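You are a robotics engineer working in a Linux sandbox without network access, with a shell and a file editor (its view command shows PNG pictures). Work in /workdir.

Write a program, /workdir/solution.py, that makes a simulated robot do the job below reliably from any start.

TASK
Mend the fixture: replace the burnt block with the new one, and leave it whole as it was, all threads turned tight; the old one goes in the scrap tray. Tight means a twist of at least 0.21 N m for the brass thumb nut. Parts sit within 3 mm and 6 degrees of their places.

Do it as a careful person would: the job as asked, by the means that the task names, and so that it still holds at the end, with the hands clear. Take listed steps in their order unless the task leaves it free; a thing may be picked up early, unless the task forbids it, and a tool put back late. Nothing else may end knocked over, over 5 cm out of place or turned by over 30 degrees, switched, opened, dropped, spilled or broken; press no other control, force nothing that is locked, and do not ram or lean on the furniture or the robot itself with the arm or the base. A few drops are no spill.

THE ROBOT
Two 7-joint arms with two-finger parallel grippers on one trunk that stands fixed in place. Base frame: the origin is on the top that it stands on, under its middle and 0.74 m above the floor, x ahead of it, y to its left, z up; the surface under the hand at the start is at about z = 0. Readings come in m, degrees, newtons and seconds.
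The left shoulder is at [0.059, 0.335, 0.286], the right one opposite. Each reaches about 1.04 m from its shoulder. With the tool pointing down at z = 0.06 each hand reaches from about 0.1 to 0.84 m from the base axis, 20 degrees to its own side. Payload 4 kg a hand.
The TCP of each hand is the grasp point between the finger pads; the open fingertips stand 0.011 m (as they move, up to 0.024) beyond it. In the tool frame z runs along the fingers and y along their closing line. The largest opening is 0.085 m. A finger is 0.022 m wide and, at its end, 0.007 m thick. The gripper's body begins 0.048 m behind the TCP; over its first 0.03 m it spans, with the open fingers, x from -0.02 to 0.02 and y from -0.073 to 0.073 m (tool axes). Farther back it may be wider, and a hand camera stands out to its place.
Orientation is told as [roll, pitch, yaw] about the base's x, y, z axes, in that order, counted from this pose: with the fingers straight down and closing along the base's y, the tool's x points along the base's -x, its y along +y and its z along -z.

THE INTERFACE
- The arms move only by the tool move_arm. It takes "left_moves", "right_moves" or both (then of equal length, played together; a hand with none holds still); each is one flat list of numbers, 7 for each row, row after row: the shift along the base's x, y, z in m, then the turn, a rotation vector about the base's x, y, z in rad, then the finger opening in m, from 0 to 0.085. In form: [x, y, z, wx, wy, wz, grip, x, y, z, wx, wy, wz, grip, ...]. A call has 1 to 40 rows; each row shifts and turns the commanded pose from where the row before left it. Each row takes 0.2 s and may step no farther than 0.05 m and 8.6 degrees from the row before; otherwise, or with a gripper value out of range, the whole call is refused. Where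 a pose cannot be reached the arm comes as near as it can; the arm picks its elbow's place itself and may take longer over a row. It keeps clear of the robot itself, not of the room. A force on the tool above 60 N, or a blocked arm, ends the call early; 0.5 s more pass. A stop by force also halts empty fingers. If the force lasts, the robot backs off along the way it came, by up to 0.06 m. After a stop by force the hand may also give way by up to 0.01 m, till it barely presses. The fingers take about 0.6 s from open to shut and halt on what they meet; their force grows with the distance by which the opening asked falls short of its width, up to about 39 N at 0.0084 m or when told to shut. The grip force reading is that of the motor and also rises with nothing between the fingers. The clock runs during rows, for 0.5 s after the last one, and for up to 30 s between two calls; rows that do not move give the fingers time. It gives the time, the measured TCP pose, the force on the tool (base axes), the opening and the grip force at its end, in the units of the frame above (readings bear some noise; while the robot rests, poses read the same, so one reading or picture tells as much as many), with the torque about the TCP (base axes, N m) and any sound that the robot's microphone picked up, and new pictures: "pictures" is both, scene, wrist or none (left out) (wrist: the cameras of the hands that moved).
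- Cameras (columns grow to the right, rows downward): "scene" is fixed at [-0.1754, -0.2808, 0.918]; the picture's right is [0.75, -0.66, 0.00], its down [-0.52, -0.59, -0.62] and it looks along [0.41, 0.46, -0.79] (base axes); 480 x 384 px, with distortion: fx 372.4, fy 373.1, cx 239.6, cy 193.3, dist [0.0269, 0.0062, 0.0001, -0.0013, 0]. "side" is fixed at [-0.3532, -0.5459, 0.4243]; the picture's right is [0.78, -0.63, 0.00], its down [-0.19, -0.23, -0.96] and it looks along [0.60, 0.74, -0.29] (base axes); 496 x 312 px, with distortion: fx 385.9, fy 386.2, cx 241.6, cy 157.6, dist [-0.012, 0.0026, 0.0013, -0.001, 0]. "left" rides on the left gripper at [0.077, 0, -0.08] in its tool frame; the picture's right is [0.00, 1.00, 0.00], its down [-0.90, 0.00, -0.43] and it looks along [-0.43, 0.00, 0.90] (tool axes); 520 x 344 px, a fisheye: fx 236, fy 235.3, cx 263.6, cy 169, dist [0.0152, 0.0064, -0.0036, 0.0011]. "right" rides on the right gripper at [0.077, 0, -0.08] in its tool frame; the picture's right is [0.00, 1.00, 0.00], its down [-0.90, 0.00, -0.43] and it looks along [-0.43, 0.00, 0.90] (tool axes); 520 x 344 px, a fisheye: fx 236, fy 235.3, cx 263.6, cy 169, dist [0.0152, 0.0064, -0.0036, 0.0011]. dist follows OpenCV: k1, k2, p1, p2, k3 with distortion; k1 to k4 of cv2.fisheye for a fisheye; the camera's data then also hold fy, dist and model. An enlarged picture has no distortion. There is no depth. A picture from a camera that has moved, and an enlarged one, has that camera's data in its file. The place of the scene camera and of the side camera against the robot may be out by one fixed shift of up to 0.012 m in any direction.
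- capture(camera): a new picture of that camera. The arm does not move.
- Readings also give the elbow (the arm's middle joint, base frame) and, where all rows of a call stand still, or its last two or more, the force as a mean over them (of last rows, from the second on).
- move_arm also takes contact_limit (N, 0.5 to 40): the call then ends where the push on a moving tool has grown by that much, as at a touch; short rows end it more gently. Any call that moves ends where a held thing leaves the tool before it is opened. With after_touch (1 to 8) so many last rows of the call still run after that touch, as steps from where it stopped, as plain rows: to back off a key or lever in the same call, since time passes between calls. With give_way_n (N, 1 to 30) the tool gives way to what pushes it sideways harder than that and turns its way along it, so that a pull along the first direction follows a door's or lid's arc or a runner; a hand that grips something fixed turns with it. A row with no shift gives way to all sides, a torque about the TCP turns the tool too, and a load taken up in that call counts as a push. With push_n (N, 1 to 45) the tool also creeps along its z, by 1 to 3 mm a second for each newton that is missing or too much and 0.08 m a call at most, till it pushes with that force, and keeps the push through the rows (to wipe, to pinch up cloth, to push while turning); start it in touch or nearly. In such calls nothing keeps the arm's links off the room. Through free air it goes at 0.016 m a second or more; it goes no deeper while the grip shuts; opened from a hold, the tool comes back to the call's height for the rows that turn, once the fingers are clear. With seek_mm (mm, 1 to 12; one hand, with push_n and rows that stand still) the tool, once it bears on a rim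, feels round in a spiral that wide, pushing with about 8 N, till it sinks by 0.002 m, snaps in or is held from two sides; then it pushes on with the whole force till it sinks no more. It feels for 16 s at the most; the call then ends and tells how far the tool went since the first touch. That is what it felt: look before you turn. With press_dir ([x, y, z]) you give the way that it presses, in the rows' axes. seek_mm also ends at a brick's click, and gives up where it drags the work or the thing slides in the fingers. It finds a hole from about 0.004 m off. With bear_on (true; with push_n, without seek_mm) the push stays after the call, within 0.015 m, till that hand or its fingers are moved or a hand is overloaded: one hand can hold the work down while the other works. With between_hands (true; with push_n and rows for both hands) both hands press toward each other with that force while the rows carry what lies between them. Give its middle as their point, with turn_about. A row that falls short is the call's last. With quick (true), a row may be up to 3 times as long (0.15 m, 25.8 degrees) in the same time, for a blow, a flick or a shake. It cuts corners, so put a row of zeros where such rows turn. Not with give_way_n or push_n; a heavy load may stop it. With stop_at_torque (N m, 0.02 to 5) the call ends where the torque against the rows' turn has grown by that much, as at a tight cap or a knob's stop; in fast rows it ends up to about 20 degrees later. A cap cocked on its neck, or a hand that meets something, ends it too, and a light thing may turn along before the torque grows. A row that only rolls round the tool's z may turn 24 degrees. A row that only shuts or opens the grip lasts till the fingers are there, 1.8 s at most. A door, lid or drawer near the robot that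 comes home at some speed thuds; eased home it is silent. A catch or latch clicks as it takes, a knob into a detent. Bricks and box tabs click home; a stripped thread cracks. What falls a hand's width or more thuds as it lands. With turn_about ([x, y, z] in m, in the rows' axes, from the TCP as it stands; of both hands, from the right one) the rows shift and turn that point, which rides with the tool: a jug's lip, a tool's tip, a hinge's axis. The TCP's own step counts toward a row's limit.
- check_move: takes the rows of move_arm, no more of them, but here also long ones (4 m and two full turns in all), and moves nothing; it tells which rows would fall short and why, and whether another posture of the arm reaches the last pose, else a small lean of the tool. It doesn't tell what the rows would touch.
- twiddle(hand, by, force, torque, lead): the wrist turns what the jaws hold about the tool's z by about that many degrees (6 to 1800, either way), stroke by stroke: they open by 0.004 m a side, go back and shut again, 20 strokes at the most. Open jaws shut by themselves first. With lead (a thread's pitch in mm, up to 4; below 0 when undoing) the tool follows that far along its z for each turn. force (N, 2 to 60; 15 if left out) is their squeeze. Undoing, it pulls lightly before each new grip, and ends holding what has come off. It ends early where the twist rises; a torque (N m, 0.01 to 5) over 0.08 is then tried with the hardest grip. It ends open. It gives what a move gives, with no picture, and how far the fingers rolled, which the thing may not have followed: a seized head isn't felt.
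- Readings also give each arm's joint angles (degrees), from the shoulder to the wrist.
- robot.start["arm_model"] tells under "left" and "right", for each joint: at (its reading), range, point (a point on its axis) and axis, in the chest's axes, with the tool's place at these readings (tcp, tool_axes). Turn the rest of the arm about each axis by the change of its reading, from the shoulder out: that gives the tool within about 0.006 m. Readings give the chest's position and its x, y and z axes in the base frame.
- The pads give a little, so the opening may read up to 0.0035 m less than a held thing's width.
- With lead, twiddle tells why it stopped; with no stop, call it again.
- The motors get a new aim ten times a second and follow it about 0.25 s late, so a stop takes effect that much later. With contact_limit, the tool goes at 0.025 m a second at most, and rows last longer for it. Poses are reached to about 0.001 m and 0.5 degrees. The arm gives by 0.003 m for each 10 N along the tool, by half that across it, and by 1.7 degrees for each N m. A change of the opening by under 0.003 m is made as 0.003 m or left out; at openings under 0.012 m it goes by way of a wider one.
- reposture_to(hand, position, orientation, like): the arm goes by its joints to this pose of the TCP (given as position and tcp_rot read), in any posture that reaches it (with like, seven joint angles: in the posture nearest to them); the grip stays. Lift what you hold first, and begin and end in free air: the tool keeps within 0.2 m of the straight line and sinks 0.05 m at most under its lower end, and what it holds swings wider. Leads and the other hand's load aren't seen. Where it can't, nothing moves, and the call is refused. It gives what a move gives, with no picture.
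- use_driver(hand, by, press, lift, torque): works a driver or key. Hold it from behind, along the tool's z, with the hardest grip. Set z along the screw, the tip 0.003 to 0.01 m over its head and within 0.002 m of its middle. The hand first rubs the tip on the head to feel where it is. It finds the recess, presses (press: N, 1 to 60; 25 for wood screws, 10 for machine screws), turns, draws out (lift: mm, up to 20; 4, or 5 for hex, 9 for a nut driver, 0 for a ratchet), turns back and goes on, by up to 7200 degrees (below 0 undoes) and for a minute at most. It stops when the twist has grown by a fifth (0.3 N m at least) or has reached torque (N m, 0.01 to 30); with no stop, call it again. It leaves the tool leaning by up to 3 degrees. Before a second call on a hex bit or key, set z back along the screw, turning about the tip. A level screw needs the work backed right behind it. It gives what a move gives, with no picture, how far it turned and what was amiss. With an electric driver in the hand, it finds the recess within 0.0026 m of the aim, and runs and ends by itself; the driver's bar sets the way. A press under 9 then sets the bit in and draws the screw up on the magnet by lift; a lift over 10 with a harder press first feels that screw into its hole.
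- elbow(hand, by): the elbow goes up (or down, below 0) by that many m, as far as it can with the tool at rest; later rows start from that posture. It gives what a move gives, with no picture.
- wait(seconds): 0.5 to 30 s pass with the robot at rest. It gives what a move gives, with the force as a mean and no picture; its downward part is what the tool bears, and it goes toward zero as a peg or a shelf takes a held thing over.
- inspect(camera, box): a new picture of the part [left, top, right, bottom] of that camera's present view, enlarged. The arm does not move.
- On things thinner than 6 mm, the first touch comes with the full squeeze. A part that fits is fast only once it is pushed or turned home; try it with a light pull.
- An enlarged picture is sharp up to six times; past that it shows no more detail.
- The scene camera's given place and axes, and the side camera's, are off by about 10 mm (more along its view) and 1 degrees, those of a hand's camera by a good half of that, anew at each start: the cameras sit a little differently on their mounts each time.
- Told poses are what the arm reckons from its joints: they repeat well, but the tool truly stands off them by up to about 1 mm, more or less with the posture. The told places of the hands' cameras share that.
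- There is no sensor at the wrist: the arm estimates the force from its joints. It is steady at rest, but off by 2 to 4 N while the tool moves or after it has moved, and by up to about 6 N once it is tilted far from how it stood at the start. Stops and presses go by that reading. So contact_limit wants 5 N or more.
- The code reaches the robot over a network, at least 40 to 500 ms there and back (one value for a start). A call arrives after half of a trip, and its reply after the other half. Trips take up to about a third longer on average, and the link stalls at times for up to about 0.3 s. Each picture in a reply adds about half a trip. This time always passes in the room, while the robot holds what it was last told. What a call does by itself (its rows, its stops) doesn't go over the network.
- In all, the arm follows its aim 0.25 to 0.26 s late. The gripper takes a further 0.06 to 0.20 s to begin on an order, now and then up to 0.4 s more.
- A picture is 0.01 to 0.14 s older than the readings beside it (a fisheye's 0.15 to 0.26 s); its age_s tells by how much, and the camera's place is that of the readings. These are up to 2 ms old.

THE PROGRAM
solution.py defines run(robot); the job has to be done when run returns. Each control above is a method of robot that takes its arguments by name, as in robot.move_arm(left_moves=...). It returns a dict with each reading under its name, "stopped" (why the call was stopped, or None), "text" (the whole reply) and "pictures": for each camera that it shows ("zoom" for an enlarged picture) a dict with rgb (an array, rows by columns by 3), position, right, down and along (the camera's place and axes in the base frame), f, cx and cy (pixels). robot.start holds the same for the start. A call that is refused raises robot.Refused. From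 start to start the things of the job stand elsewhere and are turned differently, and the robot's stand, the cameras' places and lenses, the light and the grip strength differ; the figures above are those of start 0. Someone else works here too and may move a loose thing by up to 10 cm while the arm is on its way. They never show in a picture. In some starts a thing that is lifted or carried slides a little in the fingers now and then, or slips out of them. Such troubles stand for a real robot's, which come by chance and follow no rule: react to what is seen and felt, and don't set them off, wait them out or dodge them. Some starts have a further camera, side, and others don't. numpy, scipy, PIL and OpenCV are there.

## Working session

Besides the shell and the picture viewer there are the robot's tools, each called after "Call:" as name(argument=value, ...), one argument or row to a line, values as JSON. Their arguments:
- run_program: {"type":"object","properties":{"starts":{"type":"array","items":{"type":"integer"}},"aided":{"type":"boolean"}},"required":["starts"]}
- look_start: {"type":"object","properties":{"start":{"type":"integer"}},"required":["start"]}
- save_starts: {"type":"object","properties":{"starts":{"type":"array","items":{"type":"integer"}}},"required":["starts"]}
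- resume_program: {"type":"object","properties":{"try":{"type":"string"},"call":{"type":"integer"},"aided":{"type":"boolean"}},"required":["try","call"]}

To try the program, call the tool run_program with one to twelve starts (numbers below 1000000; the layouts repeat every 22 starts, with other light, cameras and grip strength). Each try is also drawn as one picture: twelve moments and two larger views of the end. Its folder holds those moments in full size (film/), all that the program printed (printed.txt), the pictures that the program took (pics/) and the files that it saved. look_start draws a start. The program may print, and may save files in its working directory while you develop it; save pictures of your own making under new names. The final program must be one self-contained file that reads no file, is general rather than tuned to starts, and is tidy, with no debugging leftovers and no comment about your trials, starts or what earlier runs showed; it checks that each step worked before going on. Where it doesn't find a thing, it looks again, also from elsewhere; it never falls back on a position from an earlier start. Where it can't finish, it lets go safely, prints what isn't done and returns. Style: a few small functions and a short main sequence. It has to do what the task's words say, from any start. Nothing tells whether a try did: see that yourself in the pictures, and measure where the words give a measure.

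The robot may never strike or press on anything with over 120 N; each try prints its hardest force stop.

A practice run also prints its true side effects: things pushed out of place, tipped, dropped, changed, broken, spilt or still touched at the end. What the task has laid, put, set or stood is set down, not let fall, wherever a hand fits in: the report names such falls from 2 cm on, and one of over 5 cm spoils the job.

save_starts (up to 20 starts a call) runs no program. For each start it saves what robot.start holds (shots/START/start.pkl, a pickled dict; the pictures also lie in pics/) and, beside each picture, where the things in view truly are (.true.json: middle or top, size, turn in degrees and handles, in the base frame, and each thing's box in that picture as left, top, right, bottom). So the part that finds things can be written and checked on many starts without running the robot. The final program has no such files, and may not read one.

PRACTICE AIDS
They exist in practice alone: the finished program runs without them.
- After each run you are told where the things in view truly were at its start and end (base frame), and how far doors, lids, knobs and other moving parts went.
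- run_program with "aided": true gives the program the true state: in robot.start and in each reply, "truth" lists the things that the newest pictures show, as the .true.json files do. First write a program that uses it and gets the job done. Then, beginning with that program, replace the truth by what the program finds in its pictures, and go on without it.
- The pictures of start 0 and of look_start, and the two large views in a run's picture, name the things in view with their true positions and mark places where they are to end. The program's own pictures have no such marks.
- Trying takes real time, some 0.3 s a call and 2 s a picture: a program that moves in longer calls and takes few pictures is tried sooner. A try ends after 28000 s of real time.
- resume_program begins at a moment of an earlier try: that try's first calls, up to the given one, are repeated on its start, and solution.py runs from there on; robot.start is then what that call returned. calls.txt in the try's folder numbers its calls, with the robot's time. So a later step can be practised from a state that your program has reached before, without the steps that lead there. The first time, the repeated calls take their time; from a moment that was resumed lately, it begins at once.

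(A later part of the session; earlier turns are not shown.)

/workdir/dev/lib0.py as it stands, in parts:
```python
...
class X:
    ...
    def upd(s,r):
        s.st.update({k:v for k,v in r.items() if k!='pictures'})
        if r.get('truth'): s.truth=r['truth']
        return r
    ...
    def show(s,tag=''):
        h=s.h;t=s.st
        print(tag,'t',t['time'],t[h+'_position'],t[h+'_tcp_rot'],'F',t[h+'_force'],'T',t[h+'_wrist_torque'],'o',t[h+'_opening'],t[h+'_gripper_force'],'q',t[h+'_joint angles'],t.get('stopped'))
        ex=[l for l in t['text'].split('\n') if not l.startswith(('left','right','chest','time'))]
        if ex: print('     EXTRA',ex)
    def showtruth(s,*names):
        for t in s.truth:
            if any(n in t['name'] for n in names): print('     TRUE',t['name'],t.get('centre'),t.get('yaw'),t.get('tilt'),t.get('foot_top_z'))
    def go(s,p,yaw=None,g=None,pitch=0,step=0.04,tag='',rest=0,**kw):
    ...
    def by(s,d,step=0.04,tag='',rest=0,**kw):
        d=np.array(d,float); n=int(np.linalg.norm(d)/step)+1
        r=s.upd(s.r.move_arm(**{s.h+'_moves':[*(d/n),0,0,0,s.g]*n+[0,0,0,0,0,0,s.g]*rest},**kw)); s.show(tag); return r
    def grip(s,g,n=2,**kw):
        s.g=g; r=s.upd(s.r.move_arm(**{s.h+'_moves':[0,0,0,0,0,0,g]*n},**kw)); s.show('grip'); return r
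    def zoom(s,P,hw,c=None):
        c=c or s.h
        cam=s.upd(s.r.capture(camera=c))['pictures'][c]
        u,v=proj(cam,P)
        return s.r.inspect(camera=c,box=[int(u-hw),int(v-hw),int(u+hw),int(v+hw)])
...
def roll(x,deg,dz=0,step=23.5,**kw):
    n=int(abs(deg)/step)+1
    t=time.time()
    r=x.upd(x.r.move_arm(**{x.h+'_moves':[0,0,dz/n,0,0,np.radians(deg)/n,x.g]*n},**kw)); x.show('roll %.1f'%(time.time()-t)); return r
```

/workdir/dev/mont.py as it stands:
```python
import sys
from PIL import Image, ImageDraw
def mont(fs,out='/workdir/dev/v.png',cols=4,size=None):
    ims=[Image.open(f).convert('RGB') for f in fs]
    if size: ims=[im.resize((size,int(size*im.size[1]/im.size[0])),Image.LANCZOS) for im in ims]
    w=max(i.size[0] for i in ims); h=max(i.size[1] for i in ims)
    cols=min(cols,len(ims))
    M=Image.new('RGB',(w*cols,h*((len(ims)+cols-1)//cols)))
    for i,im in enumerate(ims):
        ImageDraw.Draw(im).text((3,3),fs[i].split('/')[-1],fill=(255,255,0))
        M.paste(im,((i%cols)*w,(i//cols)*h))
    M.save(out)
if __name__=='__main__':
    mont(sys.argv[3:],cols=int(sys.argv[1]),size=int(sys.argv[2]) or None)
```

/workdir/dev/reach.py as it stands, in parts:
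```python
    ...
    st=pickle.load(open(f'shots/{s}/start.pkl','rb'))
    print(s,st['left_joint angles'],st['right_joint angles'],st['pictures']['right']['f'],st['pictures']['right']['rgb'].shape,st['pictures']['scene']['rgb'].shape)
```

```bash
cd /workdir; cat > dev/e4.py <<'E'
def run(robot):
    x=X(robot,'right')
    x.go([0.25,0.1,0.3],30)
    x.go([0.19,0.181,0.22],30,g=0.04)
    for step in [18,15,12]:
        roll(x,-270,step=step); roll(x,270,step=step)
    q=list(x.st['right_joint angles']); q[6]-=270
    t=time.time()
    x.upd(robot.reposture_to(hand='right',position=[0.19,0.181,0.22],orientation=[0,0,120],like=q)); x.show('rep %.1f'%(time.time()-t))
    q[6]+=270
    x.upd(robot.reposture_to(hand='right',position=[0.19,0.181,0.22],orientation=[0,0,30],like=q)); x.show('rep')
    x.upd(robot.elbow(hand='right',by=-0.03)); x.show('elb')
    x.upd(robot.elbow(hand='right',by=0.2)); x.show('elb')
    r=robot.check_move(right_moves=[0,0,0,0,0,1.5,0.04,0,0,0,0,0,1.5,0.04]); print(r)
    r=robot.check_move(right_moves=[-0.1,0.05,-0.1,0,0,0,0.04]); print(r)
    r=robot.check_move(right_moves=[-0.14,-0.14,-0.15,0,0,0,0.04]); print(r)
    r=robot.check_move(right_moves=[0.05,0,0,0,0,0,0.04]); print(r)
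E
cat dev/lib0.py dev/e4.py > solution.py
```

```text
(no output)
```

Call:
run_program(
  starts=[0],
)

```text
start 0: the program ran to its end; ended at 67 s after 16 calls; force stops 0; side effects: none; picture: runs/008_start0/film.png
truly, at the start (base frame, m): fixture base middle [0.221, 0.25, 0.071], turned -114.0 degrees; new block middle [0.059, -0.102, 0.015], turned -37.0 degrees; blue nest plate middle [0.22, 0.25, 0.083], turned -114.0 degrees; black spacer middle [0.251, 0.319, 0.1], turned -114.0 degrees; black spacer middle [0.19, 0.181, 0.1], turned -114.0 degrees; press bar middle [0.22, 0.25, 0.112], turned -114.0 degrees; brass thumb nut middle [0.251, 0.319, 0.133], turned -114.0 degrees; brass thumb nut middle [0.19, 0.181, 0.133], turned -114.0 degrees; burnt block middle [0.22, 0.25, 0.067], turned -114.0 degrees; scrap tray top [0.235, -0.16, 0.004], turned -90.0 degrees; bottom left small parts cabinet drawer middle [0.565, 0.095, 0.339], slid to 0.0 (shut 0.0, open 0.125); bottom second small parts cabinet drawer middle [0.565, -0.002, 0.339], slid to 0.0 (shut 0.0, open 0.125); third left small parts cabinet drawer middle [0.565, 0.095, 0.412], slid to 0.0 (shut 0.0, open 0.125); third second small parts cabinet drawer middle [0.565, -0.002, 0.412], slid to 0.0 (shut 0.0, open 0.125); bottom third small parts cabinet drawer middle [0.565, -0.099, 0.339], slid to 0.0 (shut 0.0, open 0.125); second left small parts cabinet drawer middle [0.565, 0.095, 0.485], slid to 0.0 (shut 0.0, open 0.125)
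truly, at the end (base frame, m): fixture base middle [0.221, 0.25, 0.071], turned -114.0 degrees; new block middle [0.059, -0.102, 0.015], turned -37.0 degrees; blue nest plate middle [0.22, 0.25, 0.083], turned -114.0 degrees; black spacer middle [0.251, 0.319, 0.1], turned -114.0 degrees; black spacer middle [0.19, 0.181, 0.1], turned -114.0 degrees; press bar middle [0.22, 0.25, 0.112], turned -114.0 degrees; brass thumb nut middle [0.251, 0.319, 0.133], turned -114.0 degrees; brass thumb nut middle [0.19, 0.181, 0.133], turned -114.0 degrees; burnt block middle [0.22, 0.25, 0.067], turned -114.0 degrees; scrap tray top [0.235, -0.16, 0.004], turned -90.0 degrees; leaflet middle [0.457, 0.213, 0.133], turned -91.0 degrees; bottom left small parts cabinet drawer middle [0.565, 0.095, 0.339], slid to 0.0 (shut 0.0, open 0.125); scrap tray middle [0.235, -0.16, 0.015], turned -90.0 degrees; third left small parts cabinet drawer middle [0.565, 0.095, 0.412], slid to 0.0 (shut 0.0, open 0.125); bottom second small parts cabinet drawer middle [0.565, -0.002, 0.339], slid to 0.0 (shut 0.0, open 0.125)
truly, parts that move: bottom left small parts cabinet drawer slides from 0 (shut) to 125 (open) mm: 0 at the start, 0 to 0 on the way, 0 at the end; bottom second small parts cabinet drawer slides from 0 (shut) to 125 (open) mm: 0 at the start, 0 to 0 on the way, 0 at the end; third left small parts cabinet drawer slides from 0 (shut) to 125 (open) mm: 0 at the start, 0 to 0 on the way, 0 at the end; third second small parts cabinet drawer slides from 0 (shut) to 125 (open) mm: 0 at the start, 0 to 0 on the way, 0 at the end; bottom third small parts cabinet drawer slides from 0 (shut) to 125 (open) mm: 0 at the start, 0 to 0 on the way, 0 at the end; second left small parts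 cabinet drawer slides from 0 (shut) to 125 (open) mm: 0 at the start, 0 to 0 on the way, 0 at the end
219] [0.2, -0.1, 119.7] F [-0.8, 0.2, -0.3] T [0.09, -0.09, -0.04] o 0.0405 0.1 q [89.1, 34.4, 23.8, 77.3, -14.1, 71.3, -124.8] None
roll 3.9 t 33.3 [0.1903, 0.1808, 0.2198] [0.4, 0.0, 30.2] F [-0.4, 0.7, 0.9] T [0.01, -0.04, -0.06] o 0.0405 0.0 q [53.2, 39.6, -41.5, 75.8, 25.8, 73.8, 115.2] None
rep 10.5 t 47.7 [0.1901, 0.1811, 0.2196] [0.0, 0.0, 120.1] F [-1.7, 0.1, 0.2] T [0.11, -0.29, -0.1] o 0.0405 0.0 q [55.4, 38.6, -37.2, 75.6, 23.2, 73.2, -153.0] None
rep t 62.0 [0.1901, 0.1809, 0.22] [0.0, 0.0, 29.8] F [-1.0, 0.3, 0.0] T [0.09, -0.16, -0.05] o 0.0405 0.1 q [53.2, 39.9, -42.1, 75.6, 26.5, 74.3, 114.3] None
elb t 63.6 [0.1903, 0.1809, 0.2202] [0.0, -0.1, 29.8] F [-0.8, -1.0, 0.9] T [0.34, -0.18, -0.07] o 0.0405 0.0 q [46.7, 45.9, -59.0, 75.2, 38.8, 79.5, 105.7] None
elb t 66.5 [0.19, 0.1809, 0.2202] [0.1, 0.0, 29.9] F [-1.7, 0.3, 1.8] T [0.04, -0.25, -0.02] o 0.0405 0.2 q [74.7, 33.4, -1.5, 76.6, 0.8, 69.9, 133.6] None
{'stopped': None, 'text': 'right hand would fall short: row 2 (row 2: joint 6, 7 at its end (1 is at the shoulder); short by 0.001 m and 80.0 degrees; another posture of the arm reaches the last pose)', 'right hand would fall short': 'row 2 (row 2: joint 6, 7 at its end (1 is at the shoulder); short by 0.001 m and 80.0 degrees; another posture of the arm reaches the last pose)', 'pictures': {}}
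{'stopped': None, 'text': 'right hand would fall short: row 1 (row 1: the arm would meet the other arm; short by 0.039 m and 0.0 degrees; no clear posture reaches the last pose from here; it does with the tool turned by [8.0, 29.0, 0.0] degrees about the base axes)', 'right hand would fall short': 'row 1 (row 1: the arm would meet the other arm; short by 0.039 m and 0.0 degrees; no clear posture reaches the last pose from here; it does with the tool turned by [8.0, 29.0, 0.0] degrees about the base axes)', 'pictures': {}}
{'stopped': None, 'text': "right hand would fall short: row 1 (row 1: the arm would meet the robot's body; short by 0.04 m and 0.0 degrees; no clear posture reaches the last pose from here; it does with the tool turned by [-26.0, -15.0, 0.0] degrees about the base axes)", 'right hand would fall short': "row 1 (row 1: the arm would meet the robot's body; short by 0.04 m and 0.0 degrees; no clear posture reaches the last pose from here; it does with the tool turned by [-26.0, -15.0, 0.0] degrees about the base axes)", 'pictures': {}}
{'stopped': None, 'text': 'every row is in reach', 'every row is in reach': '', 'pictures': {}}
```

```bash
cd /workdir; cut -c1-200 runs/008_start0/printed.txt | head -8
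```

```text
 t 1.4 [0.2495, 0.1, 0.3002] [-0.1, -0.1, 30.1] F [-0.3, -1.5, -0.4] T [0.34, 0.0, -0.18] o 0.0853 0.1 q [60.5, 23.1, -8.6, 78.9, 3.6, 78.2, 140.9] None
 t 2.9 [0.1897, 0.1812, 0.2194] [-0.2, 0.1, 30.0] F [0.5, -0.8, 1.4] T [0.22, 0.1, -0.07] o 0.0405 0.1 q [70.9, 34.1, -8.2, 76.1, 4.9, 70.4, 130.7] None
roll 3.6 t 7.9 [0.1905, 0.1807, 0.22] [-0.2, 0.2, 119.9] F [-1.1, -0.3, 0.3] T [0.15, -0.11, 0.03] o 0.0405 0.0 q [109.4, 46.2, 67.8, 78.1, -42.1, 82.8, -103.7] None
roll 3.5 t 12.7 [0.1898, 0.1807, 0.2189] [0.0, -0.1, 30.1] F [-0.5, 0.3, 0.7] T [0.06, -0.03, -0.05] o 0.0405 0.1 q [43.7, 51.6, -71.0, 75.3, 48.2, 84.9, 99.8] None
roll 3.9 t 17.6 [0.1897, 0.1812, 0.2195] [0.0, -0.1, 119.9] F [-1.9, -0.6, -0.5] T [0.17, -0.29, -0.02] o 0.0405 0.0 q [97.4, 36.7, 39.0, 77.7, -23.2, 73.5, -117.6] None
roll 3.3 t 22.6 [0.1908, 0.181, 0.2196] [0.4, -0.1, 30.1] F [-0.8, -0.1, 0.1] T [0.1, -0.18, -0.01] o 0.0405 0.0 q [53.2, 39.5, -41.4, 75.9, 25.8, 73.6, 115.1] None
roll 2.8 t 27.9 [0.1901, 0.1805, 0.219] [0.2, -0.1, 119.7] F [-0.8, 0.2, -0.3] T [0.09, -0.09, -0.04] o 0.0405 0.1 q [89.1, 34.4, 23.8, 77.3, -14.1, 71.3, -124.8] None
roll 3.9 t 33.3 [0.1903, 0.1808, 0.2198] [0.4, 0.0, 30.2] F [-0.4, 0.7, 0.9] T [0.01, -0.04, -0.06] o 0.0405 0.0 q [53.2, 39.6, -41.5, 75.8, 25.8, 73.8, 115.2] None
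```

```bash
cd /workdir; cat >> dev/lib0.py <<'E'
def strokes(x,n,sgn,a=270):
    k=23; d=np.radians(a)/k
    for i in range(n):
        half=(i==0)
        rows=[0,0,0,0,0,-sgn*d*(0.5 if half else 1),0.04]*k+[0,0,0,0,0,0,0.022]
        x.upd(x.r.move_arm(**{x.h+'_moves':rows}))
        rows=[0,0,sgn*0.00125*a/360/k,0,0,sgn*d,0.022]*k+([0,0,0,0,0,0,0.04] if i<n-1 else [])
        x.upd(x.r.move_arm(**{x.h+'_moves':rows})); x.show('st')
    x.g=0.022
E
cat > dev/e5.py <<'E'
def run(robot):
    x=X(robot,'right')
    N=[np.array([0.19,0.181]),np.array([0.251,0.319])]; C=(N[0]+N[1])/2
    Y=-114
    x.go([0.25,0.1,0.3],-30); 
    x.go([*N[0],0.22],Y,g=0.04)
    x.upd(robot.elbow(hand='right',by=0.2))
    for n,spot in zip(N,[[0.2,0.06],[0.14,0.09]]):
        x.go([*n,0.2],Y,g=0.04)
        x.go([*n,0.151],Y)
        strokes(x,8,1)
        roll(x,-0.1)
        x.by([0,0,0.02],step=0.003,contact_limit=8,tag='lift'); x.showtruth('nut')
        if x.st['stopped']: return
        x.by([0,0,0.02]); roll(x,-135,step=12)
        x.zoom([*n,0.15],70)
        x.go([*spot,0.2],Y)
        x.go([*spot,0.04],Y)
        x.by([0,0,-0.02],step=0.002,contact_limit=6,tag='touch'); x.showtruth('nut')
        x.grip(0.04,n=1); x.by([0,0,0.05]); x.zoom([*spot,0.01],50); x.showtruth('nut')
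        x.go([*spot,0.2],Y)
    x.go([*C,0.2],Y,g=0.06)
    x.zoom([*C,0.125],100)
    x.zoom([*N[1],0.135],35)
    x.go([*C,0.135],Y,g=0.06)
    x.grip(0.02,n=1)
    x.by([0,0,0.06],step=0.005,contact_limit=10); x.zoom([*C,0.17],130); x.showtruth('bar','spacer','nest','base')
    x.zoom([*C,0.14],40,'side')
    x.go([0.28,0.0,0.2],-90)
    x.go([0.28,0.0,0.05],-90)
    x.by([0,0,-0.035],step=0.002,contact_limit=6,tag='touch'); x.showtruth('bar')
    x.grip(0.06,n=1); x.by([0,0,0.1]);x.zoom([0.28,0.0,0.01],100); x.showtruth('bar')
    x.go([0.28,0.0,0.2],-90)
    x.go([*C,0.2],Y,g=0.06)
    x.zoom([*C,0.09],100)
    x.zoom([*N[1],0.115],35)
E
cat dev/lib0.py dev/e5.py > solution.py
```

```text
(no output)
```

Call:
run_program(
  starts=[0],
  aided=true,
)

```text
start 0: the program ran to its end; ended at 105 s after 23 calls; force stops 0; side effects: fx nut2 is still touched; picture: runs/009_start0/film.png
truly, at the start (base frame, m): fixture base middle [0.221, 0.25, 0.071], turned -114.0 degrees; new block middle [0.059, -0.102, 0.015], turned -37.0 degrees; blue nest plate middle [0.22, 0.25, 0.083], turned -114.0 degrees; black spacer middle [0.251, 0.319, 0.1], turned -114.0 degrees; black spacer middle [0.19, 0.181, 0.1], turned -114.0 degrees; press bar middle [0.22, 0.25, 0.112], turned -114.0 degrees; brass thumb nut middle [0.251, 0.319, 0.133], turned -114.0 degrees; brass thumb nut middle [0.19, 0.181, 0.133], turned -114.0 degrees; burnt block middle [0.22, 0.25, 0.067], turned -114.0 degrees; scrap tray top [0.235, -0.16, 0.004], turned -90.0 degrees; bottom left small parts cabinet drawer middle [0.565, 0.095, 0.339], slid to 0.0 (shut 0.0, open 0.125); bottom second small parts cabinet drawer middle [0.565, -0.002, 0.339], slid to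 0.0 (shut 0.0, open 0.125); third left small parts cabinet drawer middle [0.565, 0.095, 0.412], slid to 0.0 (shut 0.0, open 0.125); third second small parts cabinet drawer middle [0.565, -0.002, 0.412], slid to 0.0 (shut 0.0, open 0.125); bottom third small parts cabinet drawer middle [0.565, -0.099, 0.339], slid to 0.0 (shut 0.0, open 0.125); second left small parts cabinet drawer middle [0.565, 0.095, 0.485], slid to 0.0 (shut 0.0, open 0.125)
truly, at the end (base frame, m): fixture base middle [0.221, 0.25, 0.071], turned -114.0 degrees; new block middle [0.059, -0.102, 0.015], turned -37.0 degrees; blue nest plate middle [0.221, 0.25, 0.083], turned -114.0 degrees; black spacer middle [0.251, 0.319, 0.1], turned -114.0 degrees; black spacer middle [0.19, 0.181, 0.1], turned -114.0 degrees; press bar middle [0.221, 0.25, 0.112], turned -114.0 degrees; brass thumb nut middle [0.251, 0.319, 0.133], turned -114.0 degrees; brass thumb nut middle [0.19, 0.181, 0.14], turned -129.0 degrees; burnt block middle [0.22, 0.25, 0.067], turned -114.0 degrees; scrap tray top [0.235, -0.16, 0.004], turned -90.0 degrees; leaflet middle [0.457, 0.213, 0.133], turned -91.0 degrees; scrap tray middle [0.235, -0.16, 0.015], turned -90.0 degrees; bottom left small parts cabinet drawer middle [0.565, 0.095, 0.339], slid to 0.0 (shut 0.0, open 0.125)
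truly, parts that move: bottom left small parts cabinet drawer slides from 0 (shut) to 125 (open) mm: 0 at the start, 0 to 0 on the way, 0 at the end; bottom second small parts cabinet drawer slides from 0 (shut) to 125 (open) mm: 0 at the start, 0 to 0 on the way, 0 at the end; third left small parts cabinet drawer slides from 0 (shut) to 125 (open) mm: 0 at the start, 0 to 0 on the way, 0 at the end; third second small parts cabinet drawer slides from 0 (shut) to 125 (open) mm: 0 at the start, 0 to 0 on the way, 0 at the end; bottom third small parts cabinet drawer slides from 0 (shut) to 125 (open) mm: 0 at the start, 0 to 0 on the way, 0 at the end; second left small parts cabinet drawer slides from 0 (shut) to 125 (open) mm: 0 at the start, 0 to 0 on the way, 0 at the end
 [0.0, 0.1, -113.6] F [-0.1, -0.9, 1.2] T [0.23, -0.08, -0.03] o 0.0405 0.1 q [88.1, 34.2, 21.8, 77.2, -12.8, 70.9, 0.8] None
 t 6.2 [0.1899, 0.1808, 0.1999] [-0.1, 0.2, -114.0] F [-1.9, -0.6, 1.0] T [0.14, -0.3, -0.14] o 0.0405 0.1 q [88.0, 35.0, 21.3, 79.5, -13.1, 67.7, 0.8] None
 t 7.2 [0.19, 0.1817, 0.1514] [0.0, 0.0, -114.0] F [-1.2, 0.1, 0.5] T [0.17, -0.23, -0.19] o 0.0405 0.1 q [87.3, 38.3, 19.9, 83.3, -14.0, 61.0, 1.5] None
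st t 19.4 [0.1903, 0.1809, 0.1507] [0.4, -0.3, 21.0] F [-0.2, 0.1, 1.2] T [0.12, -0.03, -0.12] o 0.04 0.1 q [67.5, 38.2, -13.7, 83.1, 9.8, 59.4, 117.7] None
st t 31.4 [0.1904, 0.1809, 0.1512] [0.1, -0.1, 20.9] F [-0.9, -0.7, 0.4] T [0.25, -0.11, 0.04] o 0.04 0.2 q [67.1, 38.5, -14.4, 82.6, 10.3, 60.0, 117.3] None
st t 43.7 [0.1904, 0.1811, 0.1512] [0.1, -0.1, 20.8] F [-0.9, 0.4, 0.5] T [0.14, -0.14, -0.06] o 0.04 0.1 q [67.4, 38.4, -13.9, 82.7, 10.0, 59.9, 117.4] None
st t 55.5 [0.1906, 0.1811, 0.151] [0.0, 0.1, 20.8] F [-1.9, 0.6, 0.0] T [0.05, -0.3, 0.0] o 0.04 0.1 q [67.6, 38.5, -13.5, 82.4, 9.5, 60.2, 117.8] None
st t 67.4 [0.19, 0.1812, 0.1511] [0.2, -0.2, 21.0] F [-0.5, -0.4, 1.3] T [0.21, -0.04, -0.07] o 0.0405 0.0 q [67.2, 38.4, -14.4, 82.7, 10.4, 59.9, 117.2] None
st t 79.4 [0.1904, 0.1813, 0.1506] [0.4, 0.0, 20.9] F [-1.2, 0.0, 0.4] T [0.15, -0.24, -0.06] o 0.0405 0.0 q [67.5, 38.3, -13.4, 82.9, 9.4, 59.6, 118.0] None
st t 91.4 [0.1901, 0.181, 0.1506] [0.4, -0.2, 20.9] F [-0.4, 0.2, 1.0] T [0.1, -0.08, 0.03] o 0.0405 0.0 q [67.4, 38.3, -14.0, 83.1, 10.0, 59.4, 117.4] None
st t 103.0 [0.1905, 0.1811, 0.1514] [0.3, 0.0, 21.0] F [-2.2, 0.1, 2.9] T [0.06, -0.33, -0.18] o 0.0267 18.0 q [67.6, 38.3, -13.5, 82.8, 9.4, 59.8, 118.0] None
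roll 1.4 t 103.8 [0.1904, 0.1811, 0.1514] [0.3, 0.0, 20.9] F [-2.2, 0.1, 3.0] T [0.06, -0.33, -0.16] o 0.0267 17.8 q [67.6, 38.3, -13.4, 82.8, 9.4, 59.8, 118.0] None
lift t 105.2 [0.1905, 0.1811, 0.1515] [0.2, 0.0, 20.8] F [-1.8, 1.1, 0.4] T [0.04, -0.31, -0.15] o 0.0267 17.3 q [67.6, 38.3, -13.5, 82.7, 9.5, 59.9, 117.8] stopped in row 3 (right hand): the force on the tool changed by as much as was asked; the commanded pose now lies on the row's line, as far along as the tool got
     EXTRA ["stopped in row 3 (right hand): the force on the tool changed by as much as was asked; the commanded pose now lies on the row's line, as far along as the tool got"]
     TRUE brass thumb nut [0.251, 0.319, 0.133] -114.0 0 [0.125, 0.141]
     TRUE brass thumb nut [0.19, 0.181, 0.14] -129.0 0 [0.132, 0.148]
```

```bash
cd /workdir; python3 - <<'E'
s=open('dev/lib0.py').read()
s=s.replace("rows=[0,0,sgn*0.00125*a/360/k,0,0,sgn*d,0.022]*k+","rows=[0,0,sgn*0.0001,0,0,sgn*d,0.022,0,0,0,0,0,sgn*d,0.022]*9+[0,0,0,0,0,sgn*d,0.022]*5+")
open('dev/lib0.py','w').write(s)
s=open('dev/e5.py').read()
s=s.replace("""    x.go([0.25,0.1,0.3],-30); 
    x.go([*N[0],0.22],Y,g=0.04)
    x.upd(robot.elbow(hand='right',by=0.2))
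""","""    x.grip(0.04,n=1); x.by([0,0,0.01]); roll(x,-135,step=12)
""").replace("for n,spot in zip(N,[[0.2,0.06],[0.14,0.09]]):","for n,spot,k,z in zip(N,[[0.2,0.06],[0.14,0.09]],[2,10],[0.158,0.151]):").replace("x.go([*n,0.151],Y)","x.go([*n,z],Y)").replace("strokes(x,8,1)","strokes(x,k,1)").replace("        roll(x,-0.1)\n","")
open('dev/e5.py','w').write(s)
E
cat dev/lib0.py dev/e5.py > solution.py
```

```text
(no output)
```

Call:
resume_program(
  try="009_start0",
  call=23,
  aided=true,
)

```text
start 0: the program ran to its end; ended at 314 s after 82 calls; force stops 0; side effects: none; picture: runs/010_start0/film.png
truly, at the start (base frame, m): fixture base middle [0.221, 0.25, 0.071], turned -114.0 degrees; new block middle [0.059, -0.102, 0.015], turned -37.0 degrees; blue nest plate middle [0.22, 0.25, 0.083], turned -114.0 degrees; black spacer middle [0.251, 0.319, 0.1], turned -114.0 degrees; black spacer middle [0.19, 0.181, 0.1], turned -114.0 degrees; press bar middle [0.22, 0.25, 0.112], turned -114.0 degrees; brass thumb nut middle [0.251, 0.319, 0.133], turned -114.0 degrees; brass thumb nut middle [0.19, 0.181, 0.133], turned -114.0 degrees; burnt block middle [0.22, 0.25, 0.067], turned -114.0 degrees; scrap tray top [0.235, -0.16, 0.004], turned -90.0 degrees; bottom left small parts cabinet drawer middle [0.565, 0.095, 0.339], slid to 0.0 (shut 0.0, open 0.125); bottom second small parts cabinet drawer middle [0.565, -0.002, 0.339], slid to 0.0 (shut 0.0, open 0.125); third left small parts cabinet drawer middle [0.565, 0.095, 0.412], slid to 0.0 (shut 0.0, open 0.125); third second small parts cabinet drawer middle [0.565, -0.002, 0.412], slid to 0.0 (shut 0.0, open 0.125); bottom third small parts cabinet drawer middle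 [0.565, -0.099, 0.339], slid to 0.0 (shut 0.0, open 0.125); second left small parts cabinet drawer middle [0.565, 0.095, 0.485], slid to 0.0 (shut 0.0, open 0.125)
truly, at the end (base frame, m): fixture base middle [0.22, 0.25, 0.071], turned -114.0 degrees; new block middle [0.059, -0.102, 0.015], turned -37.0 degrees; blue nest plate middle [0.22, 0.25, 0.083], turned -114.0 degrees; black spacer middle [0.251, 0.319, 0.1], turned -114.0 degrees; black spacer middle [0.19, 0.181, 0.1], turned -114.0 degrees; press bar middle [0.281, 0.0, 0.017], turned -90.0 degrees; brass thumb nut middle [0.141, 0.091, 0.008], turned -90.0 degrees; brass thumb nut middle [0.2, 0.06, 0.008], turned -93.0 degrees; burnt block middle [0.22, 0.25, 0.067], turned -114.0 degrees; scrap tray top [0.235, -0.16, 0.004], turned -90.0 degrees; leaflet middle [0.457, 0.213, 0.133], turned -91.0 degrees; bottom left small parts cabinet drawer middle [0.565, 0.095, 0.339], slid to 0.0 (shut 0.0, open 0.125); third left small parts cabinet drawer middle [0.565, 0.095, 0.412], slid to 0.0 (shut 0.0, open 0.125); bottom second small parts cabinet drawer middle [0.565, -0.002, 0.339], slid to 0.0 (shut 0.0, open 0.125)
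truly, parts that move: bottom left small parts cabinet drawer slides from 0 (shut) to 125 (open) mm: 0 at the start, 0 to 0 on the way, 0 at the end; bottom second small parts cabinet drawer slides from 0 (shut) to 125 (open) mm: 0 at the start, 0 to 0 on the way, 0 at the end; third left small parts cabinet drawer slides from 0 (shut) to 125 (open) mm: 0 at the start, 0 to 0 on the way, 0 at the end; third second small parts cabinet drawer slides from 0 (shut) to 125 (open) mm: 0 at the start, 0 to 0 on the way, 0 at the end; bottom third small parts cabinet drawer slides from 0 (shut) to 125 (open) mm: 0 at the start, 0 to 0 on the way, 0 at the end; second left small parts cabinet drawer slides from 0 (shut) to 125 (open) mm: 0 at the start, 0 to 0 on the way, 0 at the end; bottom right small parts cabinet drawer slides from 0 (shut) to 125 (open) mm: 0 at the start, 0 to 0 on the way, 0 at the end
-2.2, 0.7] T [0.47, -0.19, 0.02] o 0.0603 0.0 q [81.0, 45.4, 14.9, 58.8, -10.7, 77.5, -1.6] None
 t 295.4 [0.2205, 0.2501, 0.136] [-0.2, 0.2, -114.2] F [-0.3, -0.1, 0.6] T [0.22, 0.04, 0.01] o 0.0603 0.0 q [81.7, 48.0, 15.5, 65.9, -12.6, 67.4, -0.5] None
grip t 296.7 [0.2208, 0.2501, 0.1361] [0.0, 0.3, -114.2] F [-1.7, -0.7, 0.9] T [0.25, -0.09, -0.06] o 0.036 38.5 q [81.8, 48.0, 15.6, 65.9, -12.5, 67.3, -0.6] None
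 t 300.0 [0.2205, 0.2502, 0.1958] [0.1, 0.4, -114.2] F [-1.5, 0.4, -1.9] T [0.11, -0.16, -0.13] o 0.036 39.0 q [81.6, 44.9, 15.6, 60.4, -11.2, 75.6, -1.8] None
     TRUE fixture base [0.22, 0.25, 0.071] -114.0 0 [0.0, 0.141]
     TRUE blue nest plate [0.22, 0.25, 0.083] -114.0 0 [0.077, 0.089]
     TRUE black spacer [0.251, 0.319, 0.1] -114.0 0 [0.085, 0.115]
     TRUE black spacer [0.19, 0.181, 0.1] -114.0 0 [0.085, 0.115]
     TRUE press bar [0.221, 0.251, 0.172] -114.0 0 [0.159, 0.185]
 t 303.4 [0.2793, -0.0003, 0.1998] [-0.3, -0.3, -90.0] F [-0.6, 0.4, -2.1] T [0.07, -0.05, -0.01] o 0.036 38.2 q [64.6, 18.9, 11.2, 105.1, -4.4, 56.8, 38.4] None
 t 304.9 [0.2814, 0.0006, 0.0504] [0.1, 0.1, -90.1] F [-2.1, -0.6, 2.2] T [-0.07, -0.34, 0.15] o 0.036 38.8 q [62.2, 34.7, 8.6, 115.4, -9.6, 30.4, 43.0] None
touch t 306.4 [0.2811, 0.0005, 0.0486] [0.0, 0.1, -90.0] F [-0.9, -0.7, -1.5] T [0.16, -0.07, -0.05] o 0.036 39.0 q [61.9, 34.9, 8.3, 115.5, -9.6, 30.1, 43.2] stopped in row 4 (right hand): the force on the tool changed by as much as was asked; the commanded pose now lies on the row's line, as far along as the tool got
     EXTRA ["stopped in row 4 (right hand): the force on the tool changed by as much as was asked; the commanded pose now lies on the row's line, as far along as the tool got"]
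     TRUE press bar [0.281, 0.001, 0.025] -90.0 2 [0.009, 0.041]
grip t 307.7 [0.2812, 0.0005, 0.0488] [0.0, 0.1, -90.1] F [-1.2, -1.3, -0.1] T [0.26, -0.05, 0.0] o 0.0603 0.0 q [61.9, 34.9, 8.3, 115.5, -9.6, 30.1, 43.2] None
 t 309.0 [0.2808, 0.0001, 0.1492] [0.1, 0.2, -90.1] F [-0.6, -0.3, 0.0] T [0.24, 0.02, -0.14] o 0.0603 0.0 q [63.5, 23.2, 10.2, 110.0, -5.5, 47.1, 39.5] None
     TRUE press bar [0.281, 0.0, 0.017] -90.0 7 [-0.007, 0.041]
 t 310.7 [0.2799, -0.0004, 0.1998] [0.1, 0.2, -90.1] F [-1.9, 0.6, 0.3] T [0.16, -0.17, -0.11] o 0.0603 0.1 q [63.8, 18.6, 10.1, 105.6, -3.9, 56.0, 37.9] None
 t 312.8 [0.2205, 0.2509, 0.1993] [-0.1, -0.6, -113.9] F [-0.5, -0.6, 0.3] T [0.22, -0.05, -0.04] o 0.0603 0.1 q [80.7, 45.6, 14.5, 58.3, -10.7, 77.8, -2.0] None
```

```bash
cd /workdir; cut -c1-150 runs/010_start0/printed.txt | grep -v "EXTRA" | grep -E "^(st|lift|touch)|TRUE br" | head -40; python3 dev/mont.py 4 480 runs/010_start0/pics/*zoom.png
```

```text
st t 124.5 [0.1903, 0.1812, 0.1578] [-0.2, -0.3, 21.1] F [-1.1, -0.9, 0.8] T [0.32, -0.13, -0.16] o 0.04 0.1 q [67.8, 38.1, -13.7, 82.0, 10.0, 61.2, 1
st t 136.1 [0.1899, 0.181, 0.159] [-0.2, -0.2, 21.4] F [-2.1, -0.6, 1.3] T [0.19, -0.12, -0.01] o 0.0267 18.6 q [67.6, 38.0, -14.0, 81.9, 10.1, 61.4, 
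lift t 138.2 [0.1902, 0.1809, 0.1794] [-0.2, -0.3, 21.2] F [0.2, 0.0, -1.7] T [0.08, 0.06, -0.16] o 0.0267 18.1 q [67.4, 36.7, -14.4, 80.1, 9.9, 64.4,
     TRUE brass thumb nut [0.251, 0.319, 0.133] -114.0 0 [0.125, 0.141]
     TRUE brass thumb nut [0.191, 0.181, 0.162] 49.0 0 [0.154, 0.17]
touch t 148.7 [0.2003, 0.0605, 0.0256] [0.2, 0.2, -114.2] F [-1.2, 0.5, 2.3] T [0.09, -0.17, 0.03] o 0.026 18.4 q [79.3, 39.4, 13.1, 113.1, -16.8, 29.
     TRUE brass thumb nut [0.251, 0.319, 0.133] -114.0 0 [0.125, 0.141]
     TRUE brass thumb nut [0.2, 0.06, 0.008] -93.0 0 [0.0, 0.016]
     TRUE brass thumb nut [0.251, 0.319, 0.133] -114.0 0 [0.125, 0.141]
     TRUE brass thumb nut [0.2, 0.06, 0.008] -93.0 0 [0.0, 0.016]
st t 168.5 [0.2503, 0.3196, 0.1528] [-0.3, 0.0, 20.8] F [-0.9, 0.5, 0.7] T [0.14, -0.22, -0.07] o 0.04 0.1 q [72.2, 60.5, -5.6, 35.5, 5.1, 84.4, 125.4
st t 180.4 [0.2508, 0.3196, 0.1535] [-0.2, 0.0, 20.9] F [-1.7, -1.5, 1.3] T [0.33, -0.26, -0.17] o 0.04 0.1 q [72.1, 60.5, -5.4, 35.3, 4.8, 84.5, 125.
st t 192.3 [0.2507, 0.3195, 0.1542] [-0.2, -0.1, 21.1] F [-1.0, -0.5, 0.7] T [0.15, -0.15, -0.03] o 0.04 0.1 q [72.4, 60.2, -4.3, 35.7, 4.0, 84.3, 126
st t 204.3 [0.2507, 0.3194, 0.1558] [-0.2, -0.2, 21.0] F [-1.1, -0.5, 0.3] T [0.27, -0.12, -0.06] o 0.04 0.0 q [72.5, 60.2, -4.3, 35.4, 4.0, 84.5, 126
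st t 216.3 [0.2516, 0.3191, 0.1566] [-0.3, 0.0, 21.0] F [-1.3, 0.2, 1.2] T [0.13, -0.12, 0.03] o 0.0396 0.1 q [72.0, 60.4, -5.7, 35.0, 5.1, 85.0, 125.
st t 228.5 [0.2513, 0.3194, 0.1569] [-0.3, 0.2, 20.9] F [-2.3, -0.6, -0.3] T [0.12, -0.21, 0.02] o 0.0405 0.2 q [72.1, 60.6, -5.4, 34.5, 4.7, 85.3, 12
st t 240.2 [0.2511, 0.3194, 0.158] [-0.1, 0.0, 20.7] F [-0.7, -0.2, 0.2] T [0.14, -0.09, -0.06] o 0.0405 0.0 q [72.4, 60.1, -4.1, 35.2, 3.6, 84.8, 126
st t 252.0 [0.2507, 0.3188, 0.1593] [-0.2, 0.1, 20.9] F [-1.5, -0.2, 0.8] T [0.16, -0.12, -0.01] o 0.0405 0.1 q [72.0, 60.2, -5.6, 34.9, 4.9, 85.3, 12
st t 263.8 [0.2512, 0.3192, 0.1599] [-0.1, 0.0, 21.0] F [-1.3, -0.8, 0.7] T [0.25, -0.09, -0.01] o 0.0405 0.1 q [72.1, 60.2, -5.3, 34.8, 4.6, 85.2, 12
st t 275.1 [0.2508, 0.3191, 0.1607] [-0.2, 0.3, 21.3] F [-1.1, 0.0, 1.5] T [-0.05, 0.06, -0.02] o 0.026 18.6 q [72.1, 60.4, -5.1, 34.2, 4.2, 85.9, 126
lift t 277.2 [0.2507, 0.3195, 0.1817] [-0.1, 0.3, 21.1] F [-1.2, -0.1, -2.0] T [0.24, -0.09, -0.11] o 0.026 18.5 q [72.2, 60.1, -5.1, 31.1, 4.3, 89.2,
     TRUE brass thumb nut [0.251, 0.32, 0.162] 43.0 0 [0.154, 0.17]
     TRUE brass thumb nut [0.2, 0.06, 0.008] -93.0 0 [0.0, 0.016]
touch t 287.4 [0.1402, 0.0905, 0.0342] [0.0, 0.5, -114.1] F [-1.5, -2.1, 0.5] T [0.43, -0.04, -0.12] o 0.026 19.3 q [87.1, 39.1, 11.6, 110.6, -13.9, 3
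     TRUE brass thumb nut [0.14, 0.091, 0.015] -93.0 0 [0.007, 0.023]
     TRUE brass thumb nut [0.2, 0.06, 0.008] -93.0 0 [0.0, 0.016]
     TRUE brass thumb nut [0.141, 0.091, 0.008] -90.0 0 [0.0, 0.016]
     TRUE brass thumb nut [0.2, 0.06, 0.008] -93.0 0 [0.0, 0.016]
touch t 306.4 [0.2811, 0.0005, 0.0486] [0.0, 0.1, -90.0] F [-0.9, -0.7, -1.5] T [0.16, -0.07, -0.05] o 0.036 39.0 q [61.9, 34.9, 8.3, 115.5, -9.6, 30.
```

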